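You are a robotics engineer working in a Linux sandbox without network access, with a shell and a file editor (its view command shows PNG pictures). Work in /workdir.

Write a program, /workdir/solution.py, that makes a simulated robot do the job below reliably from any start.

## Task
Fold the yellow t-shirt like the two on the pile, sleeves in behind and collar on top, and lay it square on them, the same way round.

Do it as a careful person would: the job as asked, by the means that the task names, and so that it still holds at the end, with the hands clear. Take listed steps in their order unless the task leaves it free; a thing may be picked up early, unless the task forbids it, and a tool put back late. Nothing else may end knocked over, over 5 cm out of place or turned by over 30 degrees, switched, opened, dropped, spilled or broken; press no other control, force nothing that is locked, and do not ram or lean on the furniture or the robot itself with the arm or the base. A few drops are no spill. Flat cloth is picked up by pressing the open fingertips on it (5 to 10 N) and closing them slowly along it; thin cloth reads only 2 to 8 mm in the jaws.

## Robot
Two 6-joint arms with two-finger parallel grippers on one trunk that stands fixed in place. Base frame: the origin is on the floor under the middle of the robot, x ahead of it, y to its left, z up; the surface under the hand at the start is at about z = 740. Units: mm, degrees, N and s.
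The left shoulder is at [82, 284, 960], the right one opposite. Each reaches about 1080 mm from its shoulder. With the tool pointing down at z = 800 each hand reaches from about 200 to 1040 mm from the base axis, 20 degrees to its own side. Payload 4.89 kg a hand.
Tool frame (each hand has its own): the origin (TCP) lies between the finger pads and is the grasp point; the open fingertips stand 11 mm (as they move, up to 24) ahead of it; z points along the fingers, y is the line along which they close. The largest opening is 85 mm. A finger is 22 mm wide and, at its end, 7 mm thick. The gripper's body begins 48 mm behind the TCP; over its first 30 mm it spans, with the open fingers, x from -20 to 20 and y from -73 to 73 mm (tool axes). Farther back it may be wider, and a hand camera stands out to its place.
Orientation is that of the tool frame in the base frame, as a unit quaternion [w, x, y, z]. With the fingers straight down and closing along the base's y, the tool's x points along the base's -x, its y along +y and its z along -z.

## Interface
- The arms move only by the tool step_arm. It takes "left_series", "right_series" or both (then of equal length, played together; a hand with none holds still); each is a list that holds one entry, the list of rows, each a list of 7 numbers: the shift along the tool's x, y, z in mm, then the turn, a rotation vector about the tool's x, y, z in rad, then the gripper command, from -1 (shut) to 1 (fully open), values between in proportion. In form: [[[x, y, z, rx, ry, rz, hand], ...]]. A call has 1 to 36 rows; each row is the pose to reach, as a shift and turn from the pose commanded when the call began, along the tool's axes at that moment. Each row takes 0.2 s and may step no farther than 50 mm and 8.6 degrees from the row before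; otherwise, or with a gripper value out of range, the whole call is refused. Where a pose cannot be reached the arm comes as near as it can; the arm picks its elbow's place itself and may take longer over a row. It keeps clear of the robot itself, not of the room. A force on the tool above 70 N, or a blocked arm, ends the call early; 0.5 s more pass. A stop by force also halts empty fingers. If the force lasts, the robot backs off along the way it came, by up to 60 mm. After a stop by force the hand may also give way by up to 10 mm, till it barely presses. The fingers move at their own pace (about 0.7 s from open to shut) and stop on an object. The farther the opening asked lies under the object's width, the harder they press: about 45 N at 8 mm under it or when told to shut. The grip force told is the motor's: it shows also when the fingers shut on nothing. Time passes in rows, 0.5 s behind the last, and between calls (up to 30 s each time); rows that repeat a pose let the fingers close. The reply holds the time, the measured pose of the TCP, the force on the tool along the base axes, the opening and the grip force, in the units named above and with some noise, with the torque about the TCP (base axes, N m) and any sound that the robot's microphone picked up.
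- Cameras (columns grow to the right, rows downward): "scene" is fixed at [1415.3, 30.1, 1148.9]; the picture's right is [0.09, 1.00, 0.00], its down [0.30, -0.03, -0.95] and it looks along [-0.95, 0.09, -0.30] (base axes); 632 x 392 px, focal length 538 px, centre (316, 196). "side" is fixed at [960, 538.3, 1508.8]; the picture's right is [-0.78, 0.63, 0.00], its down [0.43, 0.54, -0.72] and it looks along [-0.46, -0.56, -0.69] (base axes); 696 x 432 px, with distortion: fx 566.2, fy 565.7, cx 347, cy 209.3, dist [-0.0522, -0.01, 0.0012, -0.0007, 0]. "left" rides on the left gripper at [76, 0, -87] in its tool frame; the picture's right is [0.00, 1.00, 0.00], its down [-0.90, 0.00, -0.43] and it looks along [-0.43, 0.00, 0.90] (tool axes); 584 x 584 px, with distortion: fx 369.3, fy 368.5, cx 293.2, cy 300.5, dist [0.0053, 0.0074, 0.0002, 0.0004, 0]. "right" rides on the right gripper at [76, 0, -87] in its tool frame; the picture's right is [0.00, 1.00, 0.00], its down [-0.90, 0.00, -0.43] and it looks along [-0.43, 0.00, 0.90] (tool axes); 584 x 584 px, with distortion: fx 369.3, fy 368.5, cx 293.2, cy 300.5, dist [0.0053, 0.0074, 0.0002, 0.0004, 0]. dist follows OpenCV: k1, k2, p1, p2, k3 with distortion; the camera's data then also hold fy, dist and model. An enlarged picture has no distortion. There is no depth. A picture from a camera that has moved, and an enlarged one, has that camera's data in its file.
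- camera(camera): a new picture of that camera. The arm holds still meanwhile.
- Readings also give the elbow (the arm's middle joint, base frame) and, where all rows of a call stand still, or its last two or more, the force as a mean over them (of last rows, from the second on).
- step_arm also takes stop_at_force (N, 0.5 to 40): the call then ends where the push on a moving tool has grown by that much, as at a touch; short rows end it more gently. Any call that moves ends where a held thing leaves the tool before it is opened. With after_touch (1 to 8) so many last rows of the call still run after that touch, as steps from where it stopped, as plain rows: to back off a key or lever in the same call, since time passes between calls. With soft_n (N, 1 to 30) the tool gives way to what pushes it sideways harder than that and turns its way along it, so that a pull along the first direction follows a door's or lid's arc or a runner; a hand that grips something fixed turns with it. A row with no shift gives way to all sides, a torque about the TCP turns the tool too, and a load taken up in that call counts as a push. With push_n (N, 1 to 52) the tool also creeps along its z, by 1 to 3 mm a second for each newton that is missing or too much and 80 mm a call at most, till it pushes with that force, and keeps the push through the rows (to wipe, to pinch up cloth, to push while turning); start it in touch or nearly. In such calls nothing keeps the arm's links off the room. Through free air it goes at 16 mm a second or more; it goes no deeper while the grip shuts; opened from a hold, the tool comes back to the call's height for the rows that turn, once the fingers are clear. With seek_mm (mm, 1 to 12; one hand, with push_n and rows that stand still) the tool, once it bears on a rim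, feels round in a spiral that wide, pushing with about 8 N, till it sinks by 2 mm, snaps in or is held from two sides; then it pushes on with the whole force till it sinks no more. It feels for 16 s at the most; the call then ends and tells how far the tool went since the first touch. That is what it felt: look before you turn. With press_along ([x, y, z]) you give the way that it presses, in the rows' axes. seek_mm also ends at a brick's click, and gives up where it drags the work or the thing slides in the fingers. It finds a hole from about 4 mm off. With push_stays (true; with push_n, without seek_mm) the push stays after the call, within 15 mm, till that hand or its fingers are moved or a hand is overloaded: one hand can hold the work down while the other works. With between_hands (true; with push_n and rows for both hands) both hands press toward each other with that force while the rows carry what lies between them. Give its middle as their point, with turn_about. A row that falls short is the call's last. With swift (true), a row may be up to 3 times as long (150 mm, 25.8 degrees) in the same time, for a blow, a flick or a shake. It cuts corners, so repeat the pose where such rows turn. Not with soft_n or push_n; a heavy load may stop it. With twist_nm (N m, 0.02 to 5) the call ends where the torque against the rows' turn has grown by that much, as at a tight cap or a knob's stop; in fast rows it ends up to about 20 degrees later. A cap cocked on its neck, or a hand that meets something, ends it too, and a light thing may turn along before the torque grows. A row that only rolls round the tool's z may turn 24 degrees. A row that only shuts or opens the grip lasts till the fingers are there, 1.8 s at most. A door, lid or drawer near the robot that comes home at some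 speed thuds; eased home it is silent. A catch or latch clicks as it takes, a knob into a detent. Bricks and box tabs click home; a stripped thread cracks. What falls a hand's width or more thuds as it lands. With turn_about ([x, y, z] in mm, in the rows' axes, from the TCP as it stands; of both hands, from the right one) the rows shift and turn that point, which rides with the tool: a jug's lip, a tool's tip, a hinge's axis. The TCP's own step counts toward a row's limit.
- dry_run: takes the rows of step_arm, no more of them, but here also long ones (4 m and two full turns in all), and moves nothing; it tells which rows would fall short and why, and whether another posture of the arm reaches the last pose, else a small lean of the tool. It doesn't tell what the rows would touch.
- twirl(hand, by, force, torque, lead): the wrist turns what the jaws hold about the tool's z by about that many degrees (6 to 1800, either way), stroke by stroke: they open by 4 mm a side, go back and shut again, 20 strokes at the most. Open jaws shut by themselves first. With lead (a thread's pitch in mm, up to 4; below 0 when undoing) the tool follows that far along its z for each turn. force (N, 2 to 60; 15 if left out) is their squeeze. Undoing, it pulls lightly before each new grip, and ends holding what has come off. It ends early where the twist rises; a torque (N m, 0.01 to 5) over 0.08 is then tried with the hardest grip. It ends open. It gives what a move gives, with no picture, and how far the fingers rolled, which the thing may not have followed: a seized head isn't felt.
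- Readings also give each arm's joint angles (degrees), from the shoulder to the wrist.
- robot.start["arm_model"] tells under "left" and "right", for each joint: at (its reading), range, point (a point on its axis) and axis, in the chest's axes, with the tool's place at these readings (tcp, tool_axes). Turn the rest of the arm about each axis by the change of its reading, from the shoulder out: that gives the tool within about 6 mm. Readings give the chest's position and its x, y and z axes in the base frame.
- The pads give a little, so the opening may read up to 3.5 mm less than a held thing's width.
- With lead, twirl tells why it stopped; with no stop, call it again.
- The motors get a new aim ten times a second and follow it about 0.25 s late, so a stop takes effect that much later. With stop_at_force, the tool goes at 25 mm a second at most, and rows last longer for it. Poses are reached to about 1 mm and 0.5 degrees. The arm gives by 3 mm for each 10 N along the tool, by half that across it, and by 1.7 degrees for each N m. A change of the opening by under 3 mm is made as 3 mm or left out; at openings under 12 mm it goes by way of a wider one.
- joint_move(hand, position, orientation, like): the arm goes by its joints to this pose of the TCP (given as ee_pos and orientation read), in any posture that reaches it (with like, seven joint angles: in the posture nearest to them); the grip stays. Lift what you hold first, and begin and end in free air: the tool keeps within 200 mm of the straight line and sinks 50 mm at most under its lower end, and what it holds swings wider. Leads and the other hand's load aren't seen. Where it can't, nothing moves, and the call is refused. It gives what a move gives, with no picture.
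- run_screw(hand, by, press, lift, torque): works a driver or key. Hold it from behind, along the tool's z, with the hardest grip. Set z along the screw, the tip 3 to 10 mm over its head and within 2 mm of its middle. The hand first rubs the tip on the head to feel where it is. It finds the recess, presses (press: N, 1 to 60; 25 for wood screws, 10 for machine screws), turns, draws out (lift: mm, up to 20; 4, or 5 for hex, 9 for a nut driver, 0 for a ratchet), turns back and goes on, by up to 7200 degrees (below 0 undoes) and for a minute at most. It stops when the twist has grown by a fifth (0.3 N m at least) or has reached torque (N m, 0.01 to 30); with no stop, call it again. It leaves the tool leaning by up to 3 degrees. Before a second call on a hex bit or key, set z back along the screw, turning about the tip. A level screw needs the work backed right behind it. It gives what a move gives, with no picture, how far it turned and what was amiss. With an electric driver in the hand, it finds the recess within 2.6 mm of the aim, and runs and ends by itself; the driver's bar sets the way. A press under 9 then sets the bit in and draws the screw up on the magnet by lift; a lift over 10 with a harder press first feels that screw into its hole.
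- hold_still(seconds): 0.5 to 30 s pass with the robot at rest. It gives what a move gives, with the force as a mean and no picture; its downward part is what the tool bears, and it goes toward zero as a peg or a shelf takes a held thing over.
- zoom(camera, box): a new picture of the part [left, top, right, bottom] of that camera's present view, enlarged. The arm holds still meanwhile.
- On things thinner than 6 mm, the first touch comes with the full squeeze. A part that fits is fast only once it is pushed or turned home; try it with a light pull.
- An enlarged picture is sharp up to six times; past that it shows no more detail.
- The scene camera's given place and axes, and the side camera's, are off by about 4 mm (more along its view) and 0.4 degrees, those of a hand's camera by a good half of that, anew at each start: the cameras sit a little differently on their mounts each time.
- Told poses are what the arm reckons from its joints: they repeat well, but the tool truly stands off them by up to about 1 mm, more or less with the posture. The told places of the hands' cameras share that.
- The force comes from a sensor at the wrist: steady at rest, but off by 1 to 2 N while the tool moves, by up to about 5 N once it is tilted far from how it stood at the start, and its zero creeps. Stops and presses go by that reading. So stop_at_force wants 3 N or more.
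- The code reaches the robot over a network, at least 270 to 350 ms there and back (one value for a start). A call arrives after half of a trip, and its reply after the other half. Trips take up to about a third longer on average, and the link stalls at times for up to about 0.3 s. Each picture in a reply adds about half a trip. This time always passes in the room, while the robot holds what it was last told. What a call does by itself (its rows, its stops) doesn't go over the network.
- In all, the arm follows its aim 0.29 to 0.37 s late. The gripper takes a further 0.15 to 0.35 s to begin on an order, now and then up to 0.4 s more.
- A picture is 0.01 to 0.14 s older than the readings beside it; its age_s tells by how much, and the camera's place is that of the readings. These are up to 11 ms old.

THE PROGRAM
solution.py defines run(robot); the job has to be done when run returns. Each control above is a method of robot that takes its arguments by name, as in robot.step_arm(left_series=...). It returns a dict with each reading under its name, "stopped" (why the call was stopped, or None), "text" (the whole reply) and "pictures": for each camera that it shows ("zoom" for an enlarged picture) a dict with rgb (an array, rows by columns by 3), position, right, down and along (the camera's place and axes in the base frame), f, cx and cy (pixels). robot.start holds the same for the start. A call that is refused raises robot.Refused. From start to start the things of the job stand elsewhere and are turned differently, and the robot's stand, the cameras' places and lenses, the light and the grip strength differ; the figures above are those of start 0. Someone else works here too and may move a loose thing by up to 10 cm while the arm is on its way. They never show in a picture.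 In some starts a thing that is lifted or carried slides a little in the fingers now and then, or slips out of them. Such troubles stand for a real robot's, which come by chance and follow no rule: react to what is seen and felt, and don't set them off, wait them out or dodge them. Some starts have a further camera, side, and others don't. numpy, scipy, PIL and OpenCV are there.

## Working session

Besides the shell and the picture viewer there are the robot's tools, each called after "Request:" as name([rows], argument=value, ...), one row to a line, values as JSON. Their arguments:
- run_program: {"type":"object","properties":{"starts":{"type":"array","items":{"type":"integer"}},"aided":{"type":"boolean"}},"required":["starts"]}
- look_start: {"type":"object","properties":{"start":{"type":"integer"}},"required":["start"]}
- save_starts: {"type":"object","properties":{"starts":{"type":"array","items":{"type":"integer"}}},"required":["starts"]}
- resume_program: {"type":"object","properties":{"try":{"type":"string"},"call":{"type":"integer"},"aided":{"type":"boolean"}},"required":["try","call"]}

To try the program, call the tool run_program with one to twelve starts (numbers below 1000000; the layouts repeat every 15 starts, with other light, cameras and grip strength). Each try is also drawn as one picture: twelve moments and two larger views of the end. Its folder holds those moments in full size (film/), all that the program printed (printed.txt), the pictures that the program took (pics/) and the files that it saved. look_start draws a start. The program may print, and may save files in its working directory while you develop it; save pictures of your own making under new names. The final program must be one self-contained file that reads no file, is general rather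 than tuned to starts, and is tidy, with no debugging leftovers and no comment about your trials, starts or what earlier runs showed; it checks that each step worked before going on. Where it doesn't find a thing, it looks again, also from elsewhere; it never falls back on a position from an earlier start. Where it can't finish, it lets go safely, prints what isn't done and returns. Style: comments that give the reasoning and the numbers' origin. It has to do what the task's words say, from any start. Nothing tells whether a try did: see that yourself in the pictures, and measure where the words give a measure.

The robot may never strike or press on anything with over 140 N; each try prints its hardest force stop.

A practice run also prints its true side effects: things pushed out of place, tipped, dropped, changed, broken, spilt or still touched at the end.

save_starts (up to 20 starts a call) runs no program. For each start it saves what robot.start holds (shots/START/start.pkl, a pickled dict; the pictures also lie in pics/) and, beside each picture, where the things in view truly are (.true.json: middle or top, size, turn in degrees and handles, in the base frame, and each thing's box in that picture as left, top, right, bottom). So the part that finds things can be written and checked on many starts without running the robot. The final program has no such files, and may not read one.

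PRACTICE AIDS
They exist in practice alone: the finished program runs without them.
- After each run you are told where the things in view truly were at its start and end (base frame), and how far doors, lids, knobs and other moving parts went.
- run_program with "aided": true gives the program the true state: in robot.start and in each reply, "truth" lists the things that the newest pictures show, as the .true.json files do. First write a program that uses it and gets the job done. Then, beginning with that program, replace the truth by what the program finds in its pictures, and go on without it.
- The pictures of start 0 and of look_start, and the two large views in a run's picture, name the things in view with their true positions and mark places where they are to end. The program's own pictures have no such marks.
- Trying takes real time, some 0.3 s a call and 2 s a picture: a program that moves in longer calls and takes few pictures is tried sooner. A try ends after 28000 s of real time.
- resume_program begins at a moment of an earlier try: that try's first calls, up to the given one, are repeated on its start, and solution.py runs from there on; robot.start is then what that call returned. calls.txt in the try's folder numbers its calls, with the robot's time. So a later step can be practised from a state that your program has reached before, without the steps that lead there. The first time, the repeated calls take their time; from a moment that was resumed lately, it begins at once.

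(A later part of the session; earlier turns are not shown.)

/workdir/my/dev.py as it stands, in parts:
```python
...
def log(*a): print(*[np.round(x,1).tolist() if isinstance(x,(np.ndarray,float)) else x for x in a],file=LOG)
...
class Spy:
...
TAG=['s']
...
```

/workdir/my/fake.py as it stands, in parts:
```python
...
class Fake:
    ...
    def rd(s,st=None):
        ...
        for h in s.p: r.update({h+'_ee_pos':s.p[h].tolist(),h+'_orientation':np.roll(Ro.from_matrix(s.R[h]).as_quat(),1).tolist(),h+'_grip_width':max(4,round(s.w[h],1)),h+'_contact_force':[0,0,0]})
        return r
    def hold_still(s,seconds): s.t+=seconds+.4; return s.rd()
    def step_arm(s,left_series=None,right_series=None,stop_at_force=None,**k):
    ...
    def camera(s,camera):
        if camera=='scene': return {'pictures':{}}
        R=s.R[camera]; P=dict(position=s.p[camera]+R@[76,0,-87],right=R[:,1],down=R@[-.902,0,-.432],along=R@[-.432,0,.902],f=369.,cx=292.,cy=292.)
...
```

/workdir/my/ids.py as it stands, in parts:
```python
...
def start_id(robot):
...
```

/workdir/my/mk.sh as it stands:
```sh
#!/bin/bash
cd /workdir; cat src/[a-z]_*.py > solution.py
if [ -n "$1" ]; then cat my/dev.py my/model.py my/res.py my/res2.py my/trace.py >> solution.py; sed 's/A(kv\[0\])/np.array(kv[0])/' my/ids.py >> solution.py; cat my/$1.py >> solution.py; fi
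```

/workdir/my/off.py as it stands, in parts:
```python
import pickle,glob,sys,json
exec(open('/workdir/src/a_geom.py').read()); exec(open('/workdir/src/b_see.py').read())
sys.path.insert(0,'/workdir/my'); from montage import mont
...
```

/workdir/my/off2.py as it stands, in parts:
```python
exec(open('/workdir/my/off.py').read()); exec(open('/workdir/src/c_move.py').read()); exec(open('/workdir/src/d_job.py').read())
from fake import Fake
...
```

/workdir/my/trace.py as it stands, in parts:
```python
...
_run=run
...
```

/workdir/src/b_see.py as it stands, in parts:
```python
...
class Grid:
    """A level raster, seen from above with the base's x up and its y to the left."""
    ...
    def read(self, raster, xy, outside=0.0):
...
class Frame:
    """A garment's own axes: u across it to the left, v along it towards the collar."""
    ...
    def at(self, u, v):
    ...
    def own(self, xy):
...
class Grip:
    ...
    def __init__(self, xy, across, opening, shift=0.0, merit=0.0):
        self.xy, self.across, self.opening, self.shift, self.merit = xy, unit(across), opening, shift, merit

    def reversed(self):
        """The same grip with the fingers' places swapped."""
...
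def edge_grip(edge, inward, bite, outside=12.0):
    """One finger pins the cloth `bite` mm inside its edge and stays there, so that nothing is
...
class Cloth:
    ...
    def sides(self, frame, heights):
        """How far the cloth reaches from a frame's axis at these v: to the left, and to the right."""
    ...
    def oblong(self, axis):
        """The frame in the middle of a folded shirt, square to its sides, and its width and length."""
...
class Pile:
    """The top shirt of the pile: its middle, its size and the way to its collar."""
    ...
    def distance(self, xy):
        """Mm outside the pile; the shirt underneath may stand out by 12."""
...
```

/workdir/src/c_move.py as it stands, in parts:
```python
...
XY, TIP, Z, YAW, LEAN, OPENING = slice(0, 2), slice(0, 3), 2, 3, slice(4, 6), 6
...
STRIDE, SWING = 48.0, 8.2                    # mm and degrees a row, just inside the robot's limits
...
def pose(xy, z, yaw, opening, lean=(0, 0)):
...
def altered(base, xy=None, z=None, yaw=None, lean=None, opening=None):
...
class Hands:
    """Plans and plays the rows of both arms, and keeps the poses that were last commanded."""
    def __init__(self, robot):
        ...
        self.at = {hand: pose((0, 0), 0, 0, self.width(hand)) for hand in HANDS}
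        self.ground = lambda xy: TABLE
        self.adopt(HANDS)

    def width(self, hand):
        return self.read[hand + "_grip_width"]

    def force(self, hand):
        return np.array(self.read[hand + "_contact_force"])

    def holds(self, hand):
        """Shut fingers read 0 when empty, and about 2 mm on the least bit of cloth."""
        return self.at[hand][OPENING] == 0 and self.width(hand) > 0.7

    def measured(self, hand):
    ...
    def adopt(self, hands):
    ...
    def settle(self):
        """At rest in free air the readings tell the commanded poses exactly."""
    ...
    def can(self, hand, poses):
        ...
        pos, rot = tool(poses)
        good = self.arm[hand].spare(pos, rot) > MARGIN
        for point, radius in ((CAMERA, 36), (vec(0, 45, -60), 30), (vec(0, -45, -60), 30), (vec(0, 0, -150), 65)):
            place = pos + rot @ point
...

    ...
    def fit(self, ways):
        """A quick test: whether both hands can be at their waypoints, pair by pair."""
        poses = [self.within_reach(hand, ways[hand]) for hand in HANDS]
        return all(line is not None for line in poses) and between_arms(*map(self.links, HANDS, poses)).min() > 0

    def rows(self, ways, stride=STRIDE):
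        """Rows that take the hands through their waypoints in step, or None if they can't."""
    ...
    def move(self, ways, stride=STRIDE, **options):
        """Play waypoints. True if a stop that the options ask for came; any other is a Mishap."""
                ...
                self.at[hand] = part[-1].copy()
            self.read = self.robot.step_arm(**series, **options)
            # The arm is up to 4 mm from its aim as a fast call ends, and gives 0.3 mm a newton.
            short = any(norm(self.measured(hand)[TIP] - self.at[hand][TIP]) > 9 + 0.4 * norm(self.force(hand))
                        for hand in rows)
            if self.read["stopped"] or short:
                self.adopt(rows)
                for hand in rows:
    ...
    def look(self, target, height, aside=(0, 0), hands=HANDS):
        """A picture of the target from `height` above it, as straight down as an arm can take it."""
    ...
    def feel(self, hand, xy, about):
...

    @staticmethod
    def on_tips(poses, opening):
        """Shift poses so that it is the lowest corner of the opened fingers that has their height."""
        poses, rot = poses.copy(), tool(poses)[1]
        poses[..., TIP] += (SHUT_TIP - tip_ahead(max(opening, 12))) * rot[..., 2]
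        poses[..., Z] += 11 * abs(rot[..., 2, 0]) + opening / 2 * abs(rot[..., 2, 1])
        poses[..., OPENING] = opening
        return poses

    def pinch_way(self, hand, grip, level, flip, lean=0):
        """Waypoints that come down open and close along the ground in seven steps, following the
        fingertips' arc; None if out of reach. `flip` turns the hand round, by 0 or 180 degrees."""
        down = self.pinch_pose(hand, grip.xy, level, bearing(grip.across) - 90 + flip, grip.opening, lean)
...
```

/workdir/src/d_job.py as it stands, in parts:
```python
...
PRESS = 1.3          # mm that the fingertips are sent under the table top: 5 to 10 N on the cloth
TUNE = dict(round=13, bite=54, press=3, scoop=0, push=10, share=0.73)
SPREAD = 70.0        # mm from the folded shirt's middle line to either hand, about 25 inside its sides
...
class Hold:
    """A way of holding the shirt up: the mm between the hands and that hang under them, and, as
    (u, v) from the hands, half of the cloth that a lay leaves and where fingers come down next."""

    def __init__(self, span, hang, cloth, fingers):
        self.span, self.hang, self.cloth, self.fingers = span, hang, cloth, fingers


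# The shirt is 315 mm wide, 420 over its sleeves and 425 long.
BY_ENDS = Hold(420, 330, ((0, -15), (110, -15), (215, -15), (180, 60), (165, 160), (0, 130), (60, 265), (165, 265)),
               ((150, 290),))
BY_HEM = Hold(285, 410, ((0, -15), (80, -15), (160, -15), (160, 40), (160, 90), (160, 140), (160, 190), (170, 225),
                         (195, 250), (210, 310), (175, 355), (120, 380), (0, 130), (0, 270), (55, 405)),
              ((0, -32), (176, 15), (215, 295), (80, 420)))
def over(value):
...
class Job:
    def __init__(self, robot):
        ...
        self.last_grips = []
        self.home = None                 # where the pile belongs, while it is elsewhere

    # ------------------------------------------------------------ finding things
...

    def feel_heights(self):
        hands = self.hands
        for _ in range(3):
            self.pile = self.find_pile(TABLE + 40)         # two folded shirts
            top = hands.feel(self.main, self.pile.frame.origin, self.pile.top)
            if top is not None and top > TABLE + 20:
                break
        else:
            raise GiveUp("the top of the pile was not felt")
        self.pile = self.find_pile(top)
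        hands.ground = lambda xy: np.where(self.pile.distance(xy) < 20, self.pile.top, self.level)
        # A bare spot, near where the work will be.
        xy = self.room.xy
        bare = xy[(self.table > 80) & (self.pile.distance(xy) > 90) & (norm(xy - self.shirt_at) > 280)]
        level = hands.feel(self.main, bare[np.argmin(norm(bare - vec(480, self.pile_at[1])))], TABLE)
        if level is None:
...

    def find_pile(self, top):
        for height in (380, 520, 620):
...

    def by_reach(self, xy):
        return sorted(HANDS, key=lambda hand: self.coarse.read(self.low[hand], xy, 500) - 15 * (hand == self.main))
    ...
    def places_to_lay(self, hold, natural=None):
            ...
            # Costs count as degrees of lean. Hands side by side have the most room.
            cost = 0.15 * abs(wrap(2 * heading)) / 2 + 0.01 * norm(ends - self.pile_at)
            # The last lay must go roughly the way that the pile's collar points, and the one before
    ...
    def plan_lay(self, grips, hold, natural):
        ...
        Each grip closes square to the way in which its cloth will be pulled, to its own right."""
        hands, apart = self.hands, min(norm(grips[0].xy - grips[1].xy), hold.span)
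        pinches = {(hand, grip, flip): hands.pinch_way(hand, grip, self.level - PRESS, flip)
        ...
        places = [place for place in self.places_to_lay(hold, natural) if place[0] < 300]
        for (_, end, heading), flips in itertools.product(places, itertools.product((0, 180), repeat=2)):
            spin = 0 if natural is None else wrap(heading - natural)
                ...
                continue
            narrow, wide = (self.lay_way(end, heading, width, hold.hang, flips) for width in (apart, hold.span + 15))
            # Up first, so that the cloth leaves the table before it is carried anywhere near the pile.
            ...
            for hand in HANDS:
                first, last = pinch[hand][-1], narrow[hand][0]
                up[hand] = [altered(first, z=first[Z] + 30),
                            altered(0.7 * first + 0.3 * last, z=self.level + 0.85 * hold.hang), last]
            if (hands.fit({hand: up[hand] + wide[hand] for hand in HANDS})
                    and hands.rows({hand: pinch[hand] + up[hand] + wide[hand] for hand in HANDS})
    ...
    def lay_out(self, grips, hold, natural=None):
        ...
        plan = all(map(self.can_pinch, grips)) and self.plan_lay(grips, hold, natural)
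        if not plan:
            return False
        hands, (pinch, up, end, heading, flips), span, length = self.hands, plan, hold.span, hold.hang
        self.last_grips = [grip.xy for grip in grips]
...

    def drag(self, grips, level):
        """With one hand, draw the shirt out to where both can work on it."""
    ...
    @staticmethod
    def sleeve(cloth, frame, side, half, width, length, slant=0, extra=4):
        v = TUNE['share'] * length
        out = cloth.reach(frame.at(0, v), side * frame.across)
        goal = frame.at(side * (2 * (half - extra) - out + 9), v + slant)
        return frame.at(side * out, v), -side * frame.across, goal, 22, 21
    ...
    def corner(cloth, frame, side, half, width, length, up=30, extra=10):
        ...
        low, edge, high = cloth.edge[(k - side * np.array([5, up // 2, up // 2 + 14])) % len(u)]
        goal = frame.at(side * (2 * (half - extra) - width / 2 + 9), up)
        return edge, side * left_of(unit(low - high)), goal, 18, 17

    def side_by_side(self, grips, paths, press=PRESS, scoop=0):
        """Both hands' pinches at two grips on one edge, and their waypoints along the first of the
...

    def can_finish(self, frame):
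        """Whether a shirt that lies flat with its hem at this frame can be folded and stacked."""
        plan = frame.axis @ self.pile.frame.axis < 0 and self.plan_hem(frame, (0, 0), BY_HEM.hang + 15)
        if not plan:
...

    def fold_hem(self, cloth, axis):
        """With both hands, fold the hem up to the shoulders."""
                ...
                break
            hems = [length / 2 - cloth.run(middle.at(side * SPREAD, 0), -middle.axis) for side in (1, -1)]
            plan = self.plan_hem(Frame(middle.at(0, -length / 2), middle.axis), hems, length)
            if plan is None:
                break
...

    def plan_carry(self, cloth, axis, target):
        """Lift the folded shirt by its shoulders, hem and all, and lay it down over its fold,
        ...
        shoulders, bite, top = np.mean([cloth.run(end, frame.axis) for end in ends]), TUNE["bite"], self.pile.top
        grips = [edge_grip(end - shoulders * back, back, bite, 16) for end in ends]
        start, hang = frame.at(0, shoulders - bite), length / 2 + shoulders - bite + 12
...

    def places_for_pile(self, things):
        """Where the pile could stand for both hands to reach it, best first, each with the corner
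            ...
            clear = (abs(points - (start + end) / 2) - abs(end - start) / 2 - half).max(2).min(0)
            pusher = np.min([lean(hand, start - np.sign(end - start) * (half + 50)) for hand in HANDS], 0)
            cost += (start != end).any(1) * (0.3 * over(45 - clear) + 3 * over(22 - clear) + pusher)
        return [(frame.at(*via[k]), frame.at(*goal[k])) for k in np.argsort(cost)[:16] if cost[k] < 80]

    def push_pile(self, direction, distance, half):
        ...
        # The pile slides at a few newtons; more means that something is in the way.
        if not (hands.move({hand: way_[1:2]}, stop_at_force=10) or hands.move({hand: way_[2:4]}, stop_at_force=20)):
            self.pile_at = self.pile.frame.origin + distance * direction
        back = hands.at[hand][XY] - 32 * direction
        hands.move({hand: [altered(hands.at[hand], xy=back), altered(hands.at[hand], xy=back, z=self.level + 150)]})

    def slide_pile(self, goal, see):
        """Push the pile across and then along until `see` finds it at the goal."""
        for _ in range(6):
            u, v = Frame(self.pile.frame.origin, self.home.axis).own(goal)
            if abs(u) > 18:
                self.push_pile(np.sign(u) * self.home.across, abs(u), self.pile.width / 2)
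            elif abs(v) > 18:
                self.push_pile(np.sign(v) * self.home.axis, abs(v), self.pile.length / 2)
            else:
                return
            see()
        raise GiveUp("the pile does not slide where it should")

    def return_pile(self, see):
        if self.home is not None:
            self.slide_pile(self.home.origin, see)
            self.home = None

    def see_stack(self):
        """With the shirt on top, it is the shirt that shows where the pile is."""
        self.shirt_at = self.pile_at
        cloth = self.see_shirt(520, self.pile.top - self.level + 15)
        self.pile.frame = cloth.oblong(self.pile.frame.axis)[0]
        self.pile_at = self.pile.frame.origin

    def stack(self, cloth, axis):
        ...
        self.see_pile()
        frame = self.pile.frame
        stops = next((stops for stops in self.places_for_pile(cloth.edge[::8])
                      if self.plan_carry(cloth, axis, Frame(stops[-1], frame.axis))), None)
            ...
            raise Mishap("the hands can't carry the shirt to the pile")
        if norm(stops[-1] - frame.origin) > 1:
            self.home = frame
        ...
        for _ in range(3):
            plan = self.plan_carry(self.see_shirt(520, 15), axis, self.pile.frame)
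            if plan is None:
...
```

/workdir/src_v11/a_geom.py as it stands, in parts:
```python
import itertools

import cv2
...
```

```bash
cd /workdir; python - <<'EOF'
p='src/d_job.py'; s=open(p).read()
def rep(a,b,new,incl=False):
    global s
    i=s.index(a); j=s.index(b,i); s=s[:i]+new+s[j:]
s=s.replace('TUNE = dict(round=13, bite=54, press=3, scoop=0, push=10, share=0.73)','TUNE = dict(round=11, bite=66, press=3, scoop=0, push=10, share=0.75, slant=0, hbite=30, hpress=3, hscoop=5, inset=14)')
s=s.replace('''            narrow, wide = (self.lay_way(end, heading, width, hold.hang, flips) for width in (apart, hold.span + 15))''','''            narrow, wide = (self.lay_way(end, heading, width, hold.hang, flips) for width in (apart, hold.span + 15))''')
s=s.replace("hands, apart = self.hands, min(norm(grips[0].xy - grips[1].xy), hold.span)","hands, apart = self.hands, np.clip(norm(grips[0].xy - grips[1].xy) - 15, 150, hold.span)")
rep("        hands, (pinch, up, end, heading, flips), span, length =","    def drag(self",'''        hands, (pinch, up, end, heading, flips), span = self.hands, plan, hold.span + 15

        def lay(width, shift=(0, 0)):
            return self.lay_way(Frame(end, way(heading)).at(*shift), heading, width, hold.hang, flips)

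        self.last_grips = [grip.xy for grip in grips]
        hands.pinch(pinch)
        self.shirt_at = end - way(heading) * hold.cloth[-1][1] / 2
        hands.move(up)
        taut = self.pull_taut(lambda width: {hand: way_[:1] for hand, way_ in lay(width).items()}, hold)
        # If the hands are not as far apart as planned, the arms may need the lay to end elsewhere.
        shifts = sorted(itertools.product((0, (span - taut) / 2, (taut - span) / 2, 25, -25), (0, -25)), key=norm)
        lays = [lay(taut, shift) for shift in shifts] + [lay(min(taut, span))]
        hands.move(next((ways for ways in lays if hands.rows(ways, 42)), lays[-1]), stride=42)
        self.last_grips = [hands.at[hand][XY] for hand in HANDS]
        return True

    def pull_taut(self, parted, hold):
        """Part the hands until the cloth pulls with 1 N, and give their distance. A weak grip lets
        go at 3 N, which is as little as a moving hand can feel: so they go by steps and feel at
        rest. Once it is straight, the cloth takes about 10 mm a newton."""
        hands, slack = self.hands, np.inf
        while True:
            hands.settle()
            between = hands.at["right"][XY] - hands.at["left"][XY]
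            width, pull = norm(between), (hands.force("left") - hands.force("right"))[:2] @ unit(between) / 2
            slack = min(slack, pull)
            log('pull', width, round(pull - slack, 2), hands.force("left").tolist(), hands.force("right").tolist())
            if pull - slack > 0.8:
                return width - 10 * over(pull - slack - 1)
            if width > hold.span + 110 or not hands.rows(parted(width + hold.step)):
                return width
            hands.move(parted(width + hold.step))

''')
s=s.replace('''    """A way of holding the shirt up: the mm between the hands and that hang under them, and, as
    (u, v) from the hands, half of the cloth that a lay leaves and where fingers come down next."""

    def __init__(self, span, hang, cloth, fingers):
        self.span, self.hang, self.cloth, self.fingers = span, hang, cloth, fingers
''','''    """A way of holding the shirt up: the mm between the hands, that they part by at a time and
    that hang under them; and, as (u, v) from the hands, half of the cloth that a lay leaves and
    where fingers come down next."""

    def __init__(self, span, step, hang, cloth, fingers):
        self.span, self.step, self.hang, self.cloth, self.fingers = span, step, hang, cloth, fingers
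''')
s=s.replace("Hold(420, 330,","Hold(420, 22, 330,").replace("Hold(285, 410,","Hold(285, 11, 410,")
s=s.replace("length, slant=0, extra=4):","length, extra=4):").replace("out + 9), v + slant)","out + 9), v + TUNE['slant'])")
s=s.replace("width / 2 + 9), up)","width / 2 + 9), up + 5)")
rep("    def side_by_side(self","    def can_finish(self",'''    def side_by_side(self, grips, paths, press, scoop):
        """Both hands' pinches at two grips on one edge, and their waypoints along the first of the
        paths that they can follow; None if there is none. A path's poses are for the point midway
        between the hands, with the angle by which the pair has turned as their yaw."""
        hands, grips = self.hands, sorted(grips, key=lambda grip: -grip.xy[1])
        half = dict(zip(HANDS, np.outer((0.5, -0.5), grips[1].end - grips[0].end)))
        # The cameras go on the outside. The wrists lean apart as far as they need to, and the
        # fingers trail less than the path asks where the robot's own shoulders are in the way.
        pinches = {splay: {hand: self.can_pinch(grip) and hands.pinch_way(
            hand, grip, self.level - press, 180 * (left_of(half[hand]) @ grip.across < 0), splay * unit(half[hand]) - scoop * grip.across)
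            for hand, grip in zip(HANDS, grips)} for splay in (0, 7, 14, 21, 28)}
        pinches = {splay: pinch for splay, pinch in pinches.items() if all(pinch.values()) and hands.fit(pinch)}
        for path, trail, (splay, pinch) in itertools.product(paths, (1, 0.6, 0.2), pinches.items()):
            onward = {hand: [] for hand in HANDS}
            for hand, middle in itertools.product(HANDS, path):
                # A pinch gathers the cloth a little; 2 mm more a side keep it straight.
                inward = way(bearing(half[hand]) + middle[YAW])
                onward[hand].append(altered(middle, middle[XY] - (norm(half[hand]) + 2) * inward,
                                            yaw=middle[YAW] + pinch[hand][-1][YAW], lean=trail * middle[LEAN] + splay * inward))
            if hands.fit(onward) and hands.rows({hand: pinch[hand] + onward[hand] for hand in HANDS}, 32):
                self.used = trail, splay, [p is path for p in paths].index(True)
                return pinch, onward, path
        return None

    def plan_hem(self, frame, corners, length):
        """The hands' pinches and waypoints that fold the hem up, and the middle of what that leaves.
        The frame lies on the hem, and `corners` are the (u, v) of its edge at either hand."""
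        ahead, bite, folded = frame.axis, TUNE["hbite"], self.pile.length + RIM
        # Where a side's flap stands out beyond the hem, the bite is deeper by as much.
        grips = [edge_grip(frame.at(u, v), ahead, bite - min(v, 0), 13) for u, v in corners]
        start = (grips[0].end + grips[1].end) / 2
        # The round of the fold takes up 13 mm of either half.
        travel = (2 * (length - folded - TUNE["round"] - frame.own(start)[1])) * ahead
        paths = []
        # If the shoulders lie too near the robot or the table's edge, the hands first draw the shirt away.
        for drawn in range(0, 201, 40):
            if self.room.read(self.table, frame.at(vec(-80, 80), length + 10 - drawn)).min() < 0:
                continue
            path = [pose(start - drawn * ahead, self.level + 12, 0, 0)]
            path += [pose(path[0][XY] + share * travel, self.level + share * 36 + rise * norm(travel), 0, 0, -lean * ahead)
                     for share, rise, lean in ARC]
            paths.append(path + release(path[-1], ahead, bite))
        plan = self.side_by_side(grips, paths, TUNE["hpress"], TUNE["hscoop"])
        return plan and (*plan[:2], plan[2][0][XY] + frame.at(0, length - folded / 2) - start)

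''')
s=s.replace("self.plan_hem(frame, (0, 0), BY_HEM.hang + 15)","self.plan_hem(frame, ((80, 0), (-80, 0)), BY_HEM.hang + 20)")
rep("            hems = [length / 2 - cloth.run","            if plan is None:",'''            # The hem's middle is the body's own edge. The hands go to the very corners, where
            # body and flap are one: further in, a pinch may take only the flap.
            hem = Frame(middle.at(0, -np.median([cloth.run(middle.at(u, 0), -middle.axis) for u in (-20, 0, 20)])), middle.axis)
            corners = []
            for side, reaches in zip((1, -1), cloth.sides(hem, (20, 35, 50))):
                u = side * min(reaches.min() - TUNE["inset"], width / 2 - 10)
                corners.append((u, 60 - cloth.run(hem.at(u, 60), -hem.axis)))
            log('hem corners', np.array(corners), hem.own(cloth.edge)[1].max())
            plan = self.plan_hem(hem, corners, hem.own(cloth.edge)[1].max())
''')
s=s.replace("grips = [edge_grip(end - shoulders * back, back, bite, 16) for end in ends]","grips = [edge_grip(end - shoulders * back, back, bite, min(16, WIDE - bite)) for end in ends]")
open(p,'w').write(s)

p='src/b_see.py'; s=open(p).read()
s=s.replace('''        self.xy, self.across, self.opening, self.shift, self.merit = xy, unit(across), opening, shift, merit
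''','''        self.xy, self.across, self.opening, self.shift, self.merit = xy, unit(across), opening, shift, merit
        self.end = xy + shift * self.across
''')
open(p,'w').write(s)

p='src/c_move.py'; s=open(p).read()
rep("            self.read = self.robot.step_arm(**series","            # The arm is up to 4",'''            try:
                self.read = self.robot.step_arm(**series, **options)
            except self.robot.Refused as refusal:
                # A call that was broken off may have been played in part.
                self.read = {**self.robot.hold_still(seconds=0.5), "stopped": str(refusal)}
''')
open(p,'w').write(s)
EOF
cat > my/e14.py <<'EOF'
VAR={0:dict(push=60,hpress=1.3,hscoop=5,bite=60,slant=12),2:dict(hpress=3,hscoop=9,bite=70,scoop=5),3:dict(hpress=3,hscoop=0,bite=70,slant=20),4:dict(hpress=4.5,hscoop=5,bite=70,press=4.5,slant=12),
5:dict(push=60,hpress=1.3,hscoop=9,bite=70,scoop=8,slant=20),6:dict(),7:dict(),8:dict(hpress=3,hscoop=5,hbite=38,bite=60,scoop=5,slant=12),9:dict(hpress=3,hscoop=9,hbite=38,bite=70,press=1.3,scoop=5),10:dict(hpress=1.3,hscoop=0,hbite=38,bite=70,slant=20,press=1.3),
11:dict(),12:dict(hpress=4.5,hscoop=9,bite=60,press=4.5,scoop=5,slant=12),13:dict(hpress=3,hscoop=5,inset=8,bite=70,slant=12,scoop=5),14:dict(hpress=3,hscoop=0,inset=8,hbite=38,bite=60,slant=20)}
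_fa=Job.fault
def fa(s):
    r=_fa(s); side(s,'side',55); return None
Job.fault=fa
def snap(H,name,cams):
    H.read=H.robot.hold_still(seconds=0.5); log('snap',name,H.width('left'),H.width('right'))
    for c in cams:
        p=H.robot.camera(camera=c)['pictures'][c]; cv2.imwrite(f'x{H.robot.calls:03d}_{name}_{c}.png',p['rgb'][:,:,::-1])
_mv=Hands.move
def mv(s,ways,stride=STRIDE,**k):
    if stride==32 and len(ways)==2 and TAG[0] in('half','st'):
        cuts={'half':{2:('hemup',HANDS)},'st':{1:('up',HANDS),3:('hang',('scene',)+HANDS),8:('down',HANDS),9:('open',HANDS)}}[TAG[0]]; i=0
        for j,(n,c) in cuts.items():
            _mv(s,{h:w[i:j] for h,w in ways.items()},stride); snap(s,n,c); i=j
        return _mv(s,{h:w[i:] for h,w in ways.items()},stride)
    return _mv(s,ways,stride,**k)
Hands.move=mv
def run(robot):
    sid=start_id(robot); TUNE.update(VAR.get(sid%15,{})); log('start',sid,TUNE)
    try: _run(Spy(robot,400))
    except TimeUp: log('time up')
    except Exception: log(traceback.format_exc())
EOF
python - <<'EOF'
p='/workdir/my/fake.py'; s=open(p).read()
s=s.replace("        return r\n    def hold_still","        d=(s.p['right']-s.p['left']); T=max(0,np.linalg.norm(d)-(430 if s.stage==0 else 285))*.1*(s.w['left']<1); r['left_contact_force']=(T*d/np.linalg.norm(d)).tolist(); r['right_contact_force']=(-T*d/np.linalg.norm(d)).tolist()\n        return r\n    def hold_still")
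s=s.replace("if camera=='scene': return {'pictures':{}}","if camera=='scene': return {'pictures':{'scene':{'rgb':np.zeros((4,4,3),'u1')}}}")
open(p,'w').write(s)
EOF
my/mk.sh e14; timeout 550 python my/fake.py 0,2,3,4,5,8,9,10,12,13,14 2>&1 | grep '==\|MISHAP\|GIVE\|Trace\|Error\|fold_hem\|stack (\|Not' | cut -c1-200 | tail -60
```

```text
== start 0 sim 367 cpu 24.3
Traceback (most recent call last):
IndexError: list index out of range
== start 2 sim 264 cpu 8.6
fold_hem [449.2, -232.2] -140.3 180.0 223.9 (0.2, 7, 0)
stack (1, 7, 0)
Not done: the yellow t-shirt is not neatly on the pile; no hand can push the pile
== start 3 sim 286 cpu 8.1
fold_hem [573.9, -356.2] -135.0 181.0 222.8 (0.2, 7, 0)
stack (1, 7, 0)
GIVEUP no hand can push the pile
GIVEUP the pile was not found
== start 4 sim 267 cpu 8.3
fold_hem [521.6, -379.8] -140.1 180.0 221.4 (0.2, 7, 0)
stack (1, 14, 0)
== start 5 sim 237 cpu 6.6
fold_hem [480.1, -139.0] -130.0 180.5 222.9 (0.6, 7, 0)
stack (0.6, 7, 0)
== start 8 sim 294 cpu 9.0
fold_hem [537.1, -325.5] -140.0 180.0 223.1 (0.2, 7, 0)
stack (1, 7, 0)
== start 9 sim 269 cpu 7.8
fold_hem [537.1, -385.6] -139.8 180.0 223.0 (0.2, 7, 0)
stack (1, 7, 0)
== start 10 sim 234 cpu 7.7
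fold_hem [467.5, -135.0] -139.8 179.0 223.2 (0.6, 7, 0)
stack (1, 7, 0)
== start 12 sim 291 cpu 8.6
fold_hem [503.9, -285.9] -135.1 179.0 222.4 (0.2, 7, 0)
stack (0.6, 7, 0)
== start 13 sim 254 cpu 6.9
fold_hem [435.8, -95.5] 136.8 180.0 223.3 (1, 0, 0)
stack (1, 7, 0)
== start 14 sim 238 cpu 6.7
fold_hem [477.2, -135.2] -140.0 180.0 223.1 (0.6, 0, 0)
stack (1, 7, 0)
```

```bash
cd /workdir; timeout 550 python my/fake.py 0,3 2>&1 | grep -v '^pull\|^snap' | cut -c1-160 | tail -60
```

```text
    self.stack(*self.fold_hem(*self.fold_sides(*self.open_out())))
                                                ~~~~~~~~~~~~~^^
  File "/workdir/solution.py", line 1586, in g
    r=f(s,*a,**k)
  File "/workdir/solution.py", line 950, in open_out
    self.lay_by_ends(cloth)
    ~~~~~~~~~~~~~~~~^^^^^^^
  File "/workdir/solution.py", line 999, in lay_by_ends
    self.drag(sorted(ends, key=lambda grip: -grip.merit), self.level)
    ~~~~~~~~~^^^^^^^^^^^^^^^^^^^^^^^^^^^^^^^^^^^^^^^^^^^^^^^^^^^^^^^^
  File "/workdir/solution.py", line 1586, in g
    r=f(s,*a,**k)
  File "/workdir/solution.py", line 1145, in drag
    self.draw_out(hand)
    ~~~~~~~~~~~~~^^^^^^
  File "/workdir/solution.py", line 1177, in draw_out
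    hands.let_go(hand)
    ~~~~~~~~~~~~^^^^^^
  File "/workdir/solution.py", line 784, in let_go
    self.move({hand: [altered(free, opening=self.at[hand][OPENING]), free,
    ~~~~~~~~~^^^^^^^^^^^^^^^^^^^^^^^^^^^^^^^^^^^^^^^^^^^^^^^^^^^^^^^^^^^^^
                      altered(free, z=max(free[Z], TABLE + 150))]})
                      ^^^^^^^^^^^^^^^^^^^^^^^^^^^^^^^^^^^^^^^^^^^^^
  File "/workdir/solution.py", line 1647, in mv
    return _mv(s,ways,stride,**k)
  File "/workdir/solution.py", line 646, in move
    self.read = self.robot.step_arm(**series, **options)
                ~~~~~~~~~~~~~~~~~~~^^^^^^^^^^^^^^^^^^^^^
  File "/workdir/solution.py", line 1525, in step_arm
    t0=time.time(); r=s.r.step_arm(**k); s.t=r['t']; s.calls+=1
                      ~~~~~~~~~~~~^^^^^
  File "/workdir/my/fake.py", line 43, in step_arm
    s.stage+=1; o,v,d=s.frame; s.poly=np.array([o+v*x+d*y for x,y in STEPS[s.stage-3]])
                                                                     ~~~~~^^^^^^^^^^^
IndexError: list index out of range

Not done: the yellow t-shirt is not neatly on the pile; no hand can push the pile
Things could not all be put back; the pile was not found
== start 3 sim 286 cpu 7.8
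start 3 {'round': 11, 'bite': 70, 'press': 3, 'scoop': 0, 'push': 10, 'share': 0.75, 'slant': 20, 'hbite': 30, 'hpress': 3, 'hscoop': 0, 'inset': 14}
survey [880.2, -485.0] 21.1 189.6 229.0 782.0 740.0
plan_lay ([330.0, -400.0], 180, (0, 0))
is_flat False 0.6 316.3 98.2 289.0
plan_lay ([740.0, -190.0], 45, (0, 0))
is_flat True 0.3 311.4 134.1 398.0
open_out [757.9, -172.4] -135.0 311.4
fold_sides [611.1, -318.6] -135.0 187.5 414.6
hem corners [[78.0, 0.0], [-78.0, -1.0]] 415.3
fold_hem [573.9, -356.2] -135.0 181.0 222.8 (0.2, 7, 0)
see_pile [880.3, -485.1] 21.0
push_pile [0.9, 0.4] 60.0
see_pile [936.4, -463.5] 21.2
push_pile [-0.4, 0.9] 300.0
see_pile [831.7, -189.6] 21.0
stack (1, 7, 0)
fault its front is not on top [-90.8, 98.1, -124.3, 104.7] 19.9 182.5 227.2 
push_pile [0.4, -0.9] 293.3
see_stack [927.2, -465.5] 19.6 
GIVEUP no hand can push the pile
GIVEUP the pile was not found
```

```bash
cd /workdir; grep -B6 '^push_pile' runs/013_start4/log.txt | grep -v '^pic' | cut -c1-170 | tail -22;  grep -B4 '^push_pile' runs/013_start9/log.txt | grep -v '^pic' | cut -c1-170
```

```text
push_pile [1.0, 0.1] 20.0
--
see_pile [835.9, -518.3] 5.0
t=229.4 #83 real=4 | r14 [847, -661, 856] F=[-0.1, 0.2, 1.4] w=85.3 
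t=234.2 #84 real=5 | r3 [848, -661, 759] F=[-0.5, -0.2, 1.0] w=85.3 
t=249.1 #85 real=34 | r8 [823, -312, 760] F=[0.6, -3.6, 5.4] w=85.5 
t=251.0 #86 real=3 | r5 [824, -344, 911] F=[-0.2, -0.1, 0.2] w=85.3 
push_pile [-0.1, 1.0] 318.3
--
t=292.9 #99 real=4 | r8 [832, -416, 900] F=[-2.0, 1.4, 1.7] w=84.8 
t=299.6 #102 real=6 | r19 [801, -67, 857] F=[1.0, 0.0, 0.2] w=84.8 
t=304.4 #103 real=6 | r3 [801, -67, 760] F=[1.4, 0.1, 0.7] w=84.8 
t=311.7 #104 real=81 | r8 [812, -216, 764] F=[1.0, 0.3, 1.1] w=85.5 stopped in row 4 (right hand): the force on the tool changed by as much as was asked; the 
t=313.6 #105 real=5 | r5 [811, -184, 911] F=[1.5, 0.2, -0.3] w=84.8 
push_pile [0.1, -1.0] 311.4
--
see_stack [824.1, -320.8] 4.6 TRUE corners [[104, -93], [-90, -104], [-84, 86], [92, 108]] neck [17.0, 104.0] top 46.0 pile [819.0, -324.0] -85.0
t=322.8 #109 real=5 | r15 [814, -179, 857] F=[1.6, -0.3, 0.4] w=84.8 
t=327.6 #110 real=6 | r3 [813, -180, 759] F=[1.5, -0.1, 0.7] w=84.8 
t=337.8 #111 real=106 | r6 [829, -411, 759] F=[1.5, 1.1, 0.3] w=84.8 
t=339.7 #112 real=5 | r5 [827, -379, 913] F=[1.7, -0.5, -0.4] w=84.8 
push_pile [0.1, -1.0] 199.5
t=209.8 #75 real=5 | r13 [923, -631, 859] F=[-0.6, 0.1, 0.2] w=84.8 
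t=214.8 #76 real=7 | r3 [924, -632, 758] F=[-0.5, 0.3, 0.2] w=84.8 
t=229.0 #77 real=26 | r8 [845, -311, 756] F=[-0.4, -0.9, 0.4] w=84.8 
t=231.0 #78 real=3 | r5 [852, -342, 912] F=[-0.9, 0.4, -0.9] w=84.8 
push_pile [-0.2, 1.0] 300.0
--
t=277.1 #94 real=8 | r20 [780, -78, 856] F=[0.4, 0.2, 0.5] w=85.1 
t=282.0 #95 real=5 | r3 [780, -78, 758] F=[-0.1, -0.1, 0.6] w=85.1 
t=296.0 #96 real=165 | r8 [860, -394, 758] F=[0.1, 1.6, 0.8] w=85.1 
t=298.0 #97 real=4 | r5 [851, -363, 910] F=[0.3, 0.0, -0.2] w=85.1 
push_pile [0.2, -1.0] 294.4
```

```bash
cd /workdir; python - <<'EOF'
p='src/d_job.py'; s=open(p).read()
def rep(a,b,new):
    global s
    i=s.index(a); j=s.index(b,i); s=s[:i]+new+s[j:]
s=s.replace("        self.home = None                 # where the pile belongs, while it is elsewhere\n","        self.trail = []                  # the frames where the pile has stood, while it is not at its own place\n")
s=s.replace('''            pusher = np.min([lean(hand, start - np.sign(end - start) * (half + 50)) for hand in HANDS], 0)
''','''            # A hand must get behind it on the way there, and on the way back.
            behind = np.sign(end - start) * (half + 50)
            pusher = np.max([np.min([lean(hand, own) for hand in HANDS], 0) for own in (start - behind, end + behind)], 0)
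''')
s=s.replace("if cost[k] < 80]","if cost[k] < 60 + 2 * TUNE['push']]")
rep("    def slide_pile(self","    def see_stack(self",'''    def slide_pile(self, goal, see):
        """Push the pile across and along until `see` finds it at the goal, a frame."""
        for _ in range(6):
            off = -vec(*goal.own(self.pile.frame.origin))
            k = abs(off).argmax()
            if abs(off[k]) < 18:
                return
            self.push_pile(np.sign(off[k]) * (goal.across, goal.axis)[k], abs(off[k]), (self.pile.width, self.pile.length)[k] / 2)
            see()
        raise GiveUp("the pile does not slide where it should")

    def return_pile(self, see):
        while self.trail:
            self.slide_pile(self.trail[-1], see)
            self.trail.pop()

''')
rep("        if norm(stops[-1] - frame.origin) > 1:","        for _ in range(3):\n            plan = self.plan_carry",'''        for start, stop in itertools.pairwise((frame.origin, *stops)):
            if norm(stop - start) > 1:
                self.trail.append(Frame(start, frame.axis))
                self.slide_pile(Frame(stop, frame.axis), self.see_pile)
''')
s=s.replace('''        if self.home is not None:
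            self.see_pile()
''','''        if self.trail:
            self.see_pile()
''')
s=s.replace('''        if not (hands.move({hand: way_[1:2]}, stop_at_force=10) or hands.move({hand: way_[2:4]}, stop_at_force=20)):
            self.pile_at = self.pile.frame.origin + distance * direction
''','''        if not hands.move({hand: way_[1:2]}, stop_at_force=10):
            hands.move({hand: way_[2:4]}, stop_at_force=20)
        pushed = over(distance - (way_[3][XY] - hands.at[hand][XY]) @ direction)
        self.pile.frame = Frame(self.pile.frame.origin + pushed * direction, self.pile.frame.axis)
''')
rep("    def feel_heights(self):","        hands.ground = lambda",'''    def feel_heights(self):
        hands, top = self.hands, TABLE + 40                # two folded shirts
        for _ in range(4):
            self.pile = self.find_pile(self.pile_at, top)
            if self.pile is None:
                self.search()
                continue
            felt = hands.feel(self.main, self.pile.frame.origin, top)
            self.pile = felt and felt > TABLE + 20 and self.find_pile(self.pile.frame.origin, felt)
            if self.pile:
                break
        else:
            raise GiveUp("the top of the pile was not found")
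        self.pile_at = self.pile.frame.origin
''')
rep("    def find_pile(self","    def by_reach(self",'''    def find_pile(self, near, top):
        for height in (380, 520, 620):
            pile = Pile(Grid(near, 300, 1.0), self.hands.look(lift(near, top), height, hands=self.by_reach(near)), top)
            if pile.found:
                near = pile.frame.origin
                if pile.whole:
                    return pile
        return None

    def see_pile(self):
        """Where the pile is now. If it looks smaller than it is, the shirt lies over it, and it
        is taken to be where it was last seen or pushed."""
        known = self.pile
        pile = self.find_pile(known.frame.origin, known.top)
        if pile and max(abs(pile.width - known.width), abs(pile.length - known.length)) < 12:
            known.frame = Frame(pile.frame.origin, pile.frame.axis * np.sign(pile.frame.axis @ known.frame.axis))

''')
s=s.replace("        self.pile_at = self.pile.frame.origin\n        hands.ground","        hands.ground")
s=s.replace("norm(bare - vec(480, self.pile_at[1]))","norm(bare - vec(480, self.pile.frame.origin[1]))")
s=s.replace("0.01 * norm(ends - self.pile_at)","0.01 * norm(ends - self.pile.frame.origin)")
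s=s.replace('''        self.shirt_at = self.pile_at
        cloth = self.see_shirt(520, self.pile.top - self.level + 15)
        self.pile.frame = cloth.oblong(self.pile.frame.axis)[0]
        self.pile_at = self.pile.frame.origin
''','''        self.shirt_at = self.pile.frame.origin
        cloth = self.see_shirt(520, self.pile.top - self.level + 15)
        self.pile.frame = cloth.oblong(self.pile.frame.axis)[0]
''')
s=s.replace("            self.shirt_at = self.pile_at\n","            self.shirt_at = self.pile.frame.origin\n")
open(p,'w').write(s)
EOF
grep -n "pile_at" src/d_job.py; sed -i 's/0:dict(push=60/0:dict(push=30/' my/e14.py; my/mk.sh e14; timeout 550 python my/fake.py 0,2,3,4,5,7,8,9,12 2>&1 | grep '==\|MISHAP\|GIVE\|Trace\|Error\|fold_hem\|stack (\|Not\|push_p' | cut -c1-200 | tail -70
```

```text
49:        self.main = min(HANDS, key=lambda hand: norm(self.pile_at - self.hands.arm[hand].base[:2]))
77:        self.shirt_at, self.pile_at = self.room.xy[yellow].mean(0), self.room.xy[red].mean(0)
96:            self.pile = self.find_pile(self.pile_at, top)
== start 0 sim 367 cpu 25.4
Traceback (most recent call last):
IndexError: list index out of range
== start 2 sim 264 cpu 8.8
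fold_hem [449.2, -232.2] -140.3 180.0 223.9 (0.2, 7, 0)
push_pile [0.0, 1.0] 120.0
stack (1, 7, 0)
push_pile [-0.0, -1.0] 120.1
== start 3 sim 240 cpu 19.5
fold_hem [573.9, -356.2] -135.0 181.0 222.8 (0.2, 7, 0)
MISHAP the hands can't carry the shirt to the pile
MISHAP a pose is out of reach
Traceback (most recent call last):
Traceback (most recent call last):
IndexError: list index out of range
== start 4 sim 267 cpu 9.1
fold_hem [521.6, -379.8] -140.1 180.0 221.4 (0.2, 7, 0)
push_pile [-0.0, 1.0] 320.0
stack (1, 14, 0)
push_pile [0.0, -1.0] 320.2
== start 5 sim 237 cpu 7.5
fold_hem [480.1, -139.0] -130.0 180.5 222.9 (0.6, 7, 0)
stack (0.6, 7, 0)
== start 7 sim 256 cpu 9.1
fold_hem [433.7, -91.2] 141.4 180.5 223.2 (1, 0, 0)
stack (1, 0, 0)
== start 8 sim 297 cpu 9.5
fold_hem [537.1, -325.5] -140.0 180.0 223.1 (0.2, 7, 0)
push_pile [0.3, 1.0] 300.0
push_pile [-1.0, 0.3] 100.1
stack (1, 7, 0)
push_pile [1.0, -0.3] 94.0
push_pile [-0.3, -1.0] 295.7
== start 9 sim 269 cpu 8.2
fold_hem [537.1, -385.6] -139.8 180.0 223.0 (0.2, 7, 0)
push_pile [-0.0, 1.0] 320.0
stack (1, 7, 0)
push_pile [0.0, -1.0] 320.0
== start 12 sim 403 cpu 12.9
fold_hem [503.9, -285.9] -135.1 179.0 222.4 (0.2, 7, 0)
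push_pile [-0.4, -0.9] 240.0
push_pile [-0.9, 0.4] 299.9
MISHAP the folded shirt could not be picked up
```

```bash
cd /workdir; timeout 550 python my/fake.py 0,12 2>&1 | grep -v '^pull\|^snap\|^ ' | cut -c1-160 | head -50; cat my/off2.py
```

```text
== start 0 sim 367 cpu 23.1
start 0 {'round': 11, 'bite': 60, 'press': 3, 'scoop': 0, 'push': 30, 'share': 0.75, 'slant': 12, 'hbite': 30, 'hpress': 1.3, 'hscoop': 5, 'inset': 14}
survey [839.3, -185.9] -3.2 189.4 229.7 782.0 740.0
plan_lay ([340.0, -210.0], 190, (0, 0))
is_flat False 0.5 316.1 98.0 289.0
plan_lay ([710.0, -380.0], 10, (0, 0))
is_flat True 0.3 311.8 134.3 396.0
plan_lay ([340.0, -210.0], 190, (0, 0))
drag
plan_lay ([340.0, -210.0], 190, (0, 0))
drag
plan_lay None
plan_lay None
plan_lay ([340.0, -210.0], 190, (0, 0))
plan_lay ([340.0, -210.0], 190, (0, 0))
Traceback (most recent call last):
IndexError: list index out of range

Beginning again: the folded shirt could not be picked up
== start 12 sim 403 cpu 12.3
start 12 {'round': 11, 'bite': 60, 'press': 4.5, 'scoop': 5, 'push': 10, 'share': 0.75, 'slant': 12, 'hbite': 30, 'hpress': 4.5, 'hscoop': 9, 'inset': 14}
survey [808.1, -429.1] -24.0 189.0 229.5 782.0 740.0
plan_lay ([320.0, -350.0], 180, (0, 0))
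is_flat False 0.5 316.4 98.2 286.0
plan_lay ([670.0, -120.0], 45, (0, 0))
is_flat True 0.3 311.4 134.1 398.0
open_out [688.1, -102.1] -135.0 311.4
fold_sides [541.1, -248.6] -135.0 188.0 414.6
hem corners [[78.0, 0.0], [-78.0, -1.0]] 415.3
fold_hem [503.9, -285.9] -135.1 179.0 222.4 (0.2, 7, 0)
see_pile [808.0, -429.2] -24.0
push_pile [-0.4, -0.9] 240.0
see_pile [710.2, -648.2] -24.1
push_pile [-0.9, 0.4] 299.9
see_pile [436.7, -526.3] -24.0
MISHAP the folded shirt could not be picked up
plan_lay ([540.0, -200.0], 180, (0, 0))
plan_lay ([540.0, -330.0], 200, (0, 0))
plan_lay ([500.0, -320.0], 210, (0, 180))
plan_lay ([520.0, -180.0], 170, (0, 0))
time up
exec(open('/workdir/my/off.py').read()); exec(open('/workdir/src/c_move.py').read()); exec(open('/workdir/src/d_job.py').read())
from fake import Fake
def mkjob(n,D=None):
    job=Job(Fake(n)); job.survey(); return job
```

```bash
cd /workdir; python - <<'EOF'
p='src/c_move.py'; s=open(p).read()
s=s.replace('''        self.ground = lambda xy: TABLE
        self.adopt(HANDS)
''','''        self.ground = lambda xy: TABLE
        self.reserve = 0.0
        self.adopt(HANDS)

    @contextlib.contextmanager
    def keeping(self, reserve):
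        """Plan with so many mm in reserve: for later steps, as things never lie quite as foreseen."""
        self.reserve, before = reserve, self.reserve
        try:
            yield
        finally:
            self.reserve = before
''')
s=s.replace("spare(pos, rot) > MARGIN\n","spare(pos, rot) > MARGIN + self.reserve\n")
s=s.replace("return all(line is not None for line in poses) and between_arms(*map(self.links, HANDS, poses)).min() > 0",
"return (all(line is not None for line in poses)\n                and between_arms(*map(self.links, HANDS, poses)).min() > self.reserve / 2)")
open(p,'w').write(s)
p='src/a_geom.py'; s=open(p).read()
s=s.replace("import itertools\n","import contextlib\nimport itertools\n"); open(p,'w').write(s)

p='src/d_job.py'; s=open(p).read()
def rep(a,b,new):
    global s
    i=s.index(a); j=s.index(b,i); s=s[:i]+new+s[j:]
s=s.replace("        for (_, end, heading), flips in itertools.product(places, itertools.product((0, 180), repeat=2)):",
"        for reserve, (_, end, heading), flips in itertools.product((16, 0), places, itertools.product((0, 180), repeat=2)):")
rep("            if (hands.fit({hand: up[hand] + wide","        return None\n\n    def lay_out",'''            last = natural is not None and way(heading) @ self.pile.frame.axis > 0
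            with hands.keeping(reserve):
                if (hands.fit({hand: up[hand] + wide[hand] for hand in HANDS})
                        and hands.rows({hand: pinch[hand] + up[hand] + wide[hand] for hand in HANDS})
                        and (not last or self.can_finish(Frame(end + 18 * way(heading), -way(heading))))):
                    return pinch, up, end, heading, flips
''')
s=s.replace('''                first, last = pinch[hand][-1], narrow[hand][0]
''','''                first, top = pinch[hand][-1], narrow[hand][0]
''').replace("altered(0.7 * first + 0.3 * last, z=self.level + 0.85 * hold.hang), last]","altered(0.7 * first + 0.3 * top, z=self.level + 0.85 * hold.hang), top]")
rep("        if not plan:\n            return False\n        u, v = np.meshgrid","    def fold_hem",'''        length = self.pile.length + RIM
        return bool(plan and self.plan_stack(Frame(plan[2], frame.axis), length, length / 2 - 18))

''')
rep("    def plan_carry(self","        grips = [edge_grip(end - shoulders",'''    @staticmethod
    def measure(cloth, axis):
        """A folded shirt's frame and length, and the v of its shoulders' edge at the hands."""
        frame, _, length = cloth.oblong(axis)
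        return frame, length, np.mean([cloth.run(frame.at(side * SPREAD, 0), frame.axis) for side in (1, -1)])

    def plan_carry(self, frame, length, shoulders):
        """Lift the folded shirt by its shoulders, hem and all, and lay it down over its fold,
        which turns its front up."""
        back, ends = -frame.axis, [frame.at(side * SPREAD, 0) for side in (1, -1)]
        bite, top, target = TUNE["bite"], self.pile.top, self.pile.frame
''')
s=s.replace("    def places_for_pile(self, things):",'''    def plan_stack(self, frame, length, shoulders):
        """The best way for the pile to a place that this folded shirt can be carried to, if any."""
        pile, here = self.pile, self.pile.frame
        u, v = np.meshgrid(np.linspace(-0.5, 0.5, 5) * (pile.width + RIM), np.linspace(-0.5, 0.5, 5) * length)
        try:
            for stops in self.places_for_pile(frame.at(u.ravel(), v.ravel())):
                pile.frame = Frame(stops[-1], here.axis)
                if self.plan_carry(frame, length, shoulders):
                    return stops
            return None
        finally:
            pile.frame = here

    def places_for_pile(self, things):''')
rep("        frame = self.pile.frame\n        stops = next(","        for start, stop in itertools.pairwise",'''        frame, shirt = self.pile.frame, self.measure(cloth, axis)
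        with self.hands.keeping(10):
            stops = self.plan_stack(*shirt)
        stops = stops or self.plan_stack(*shirt)
        if stops is None:
            raise Mishap("the hands can't carry the shirt to the pile")
''')
s=s.replace("self.plan_carry(self.see_shirt(520, 15), axis, self.pile.frame)","self.plan_carry(*self.measure(self.see_shirt(520, 15), axis))")
open(p,'w').write(s)
EOF
my/mk.sh e14; timeout 570 python my/fake.py 0,2,3,4,8,9,12 2>&1 | grep '==\|MISHAP\|GIVE\|Trace\|Error\|fold_hem\|stack (\|Not\|push_p\|plan_lay' | cut -c1-200 | tail -70
```

```text
== start 0 sim 365 cpu 27.9
plan_lay ([340.0, -210.0], 190, (0, 0))
plan_lay ([710.0, -380.0], 10, (0, 0))
plan_lay ([340.0, -210.0], 190, (0, 180))
plan_lay ([340.0, -210.0], 190, (0, 0))
plan_lay None
plan_lay None
plan_lay ([340.0, -210.0], 190, (0, 0))
plan_lay ([340.0, -210.0], 190, (0, 0))
Traceback (most recent call last):
IndexError: list index out of range
== start 2 sim 264 cpu 8.2
plan_lay ([290.0, -300.0], 170, (0, 0))
plan_lay ([630.0, -80.0], 40, (0, 0))
fold_hem [449.2, -232.2] -140.3 180.0 223.9 (0.2, 7, 0)
push_pile [0.0, 1.0] 120.0
stack (1, 7, 0)
push_pile [-0.0, -1.0] 120.1
== start 3 sim 239 cpu 28.5
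plan_lay ([330.0, -400.0], 180, (0, 0))
plan_lay ([750.0, -200.0], 40, (0, 0))
fold_hem [570.0, -350.2] -140.1 179.0 222.6 (0.2, 7, 0)
MISHAP the hands can't carry the shirt to the pile
plan_lay None
plan_lay ([330.0, -400.0], 180, (0, 0))
MISHAP a pose is out of reach
Traceback (most recent call last):
Traceback (most recent call last):
IndexError: list index out of range
== start 4 sim 277 cpu 7.7
plan_lay ([330.0, -410.0], 180, (0, 0))
plan_lay ([730.0, -220.0], 40, (0, 0))
fold_hem [551.2, -370.2] -140.2 180.0 222.4 (0.2, 7, 0)
push_pile [1.0, 0.0] 20.0
push_pile [-0.0, 1.0] 319.9
stack (1, 7, 0)
push_pile [0.0, -1.0] 320.0
== start 8 sim 297 cpu 7.7
plan_lay ([320.0, -380.0], 180, (0, 0))
plan_lay ([710.0, -180.0], 40, (0, 0))
fold_hem [537.1, -325.5] -140.0 180.0 223.1 (0.2, 7, 0)
push_pile [0.3, 1.0] 300.0
push_pile [-1.0, 0.3] 120.1
stack (1, 7, 0)
push_pile [1.0, -0.3] 113.3
push_pile [-0.3, -1.0] 295.8
== start 9 sim 281 cpu 7.4
plan_lay ([340.0, -420.0], 180, (0, 180))
plan_lay ([740.0, -240.0], 40, (0, 0))
fold_hem [567.1, -385.6] -139.8 179.5 223.1 (0.2, 7, 0)
push_pile [1.0, 0.0] 20.0
push_pile [-0.0, 1.0] 320.1
stack (1, 7, 0)
push_pile [0.0, -1.0] 320.1
== start 12 sim 292 cpu 7.5
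plan_lay ([320.0, -350.0], 180, (0, 0))
plan_lay ([670.0, -120.0], 45, (0, 0))
fold_hem [503.9, -285.9] -135.1 179.0 222.4 (0.2, 7, 0)
push_pile [-0.4, -0.9] 260.0
push_pile [-0.9, 0.4] 299.9
stack (0.6, 7, 0)
push_pile [0.9, -0.4] 300.1
push_pile [0.4, 0.9] 264.0
```

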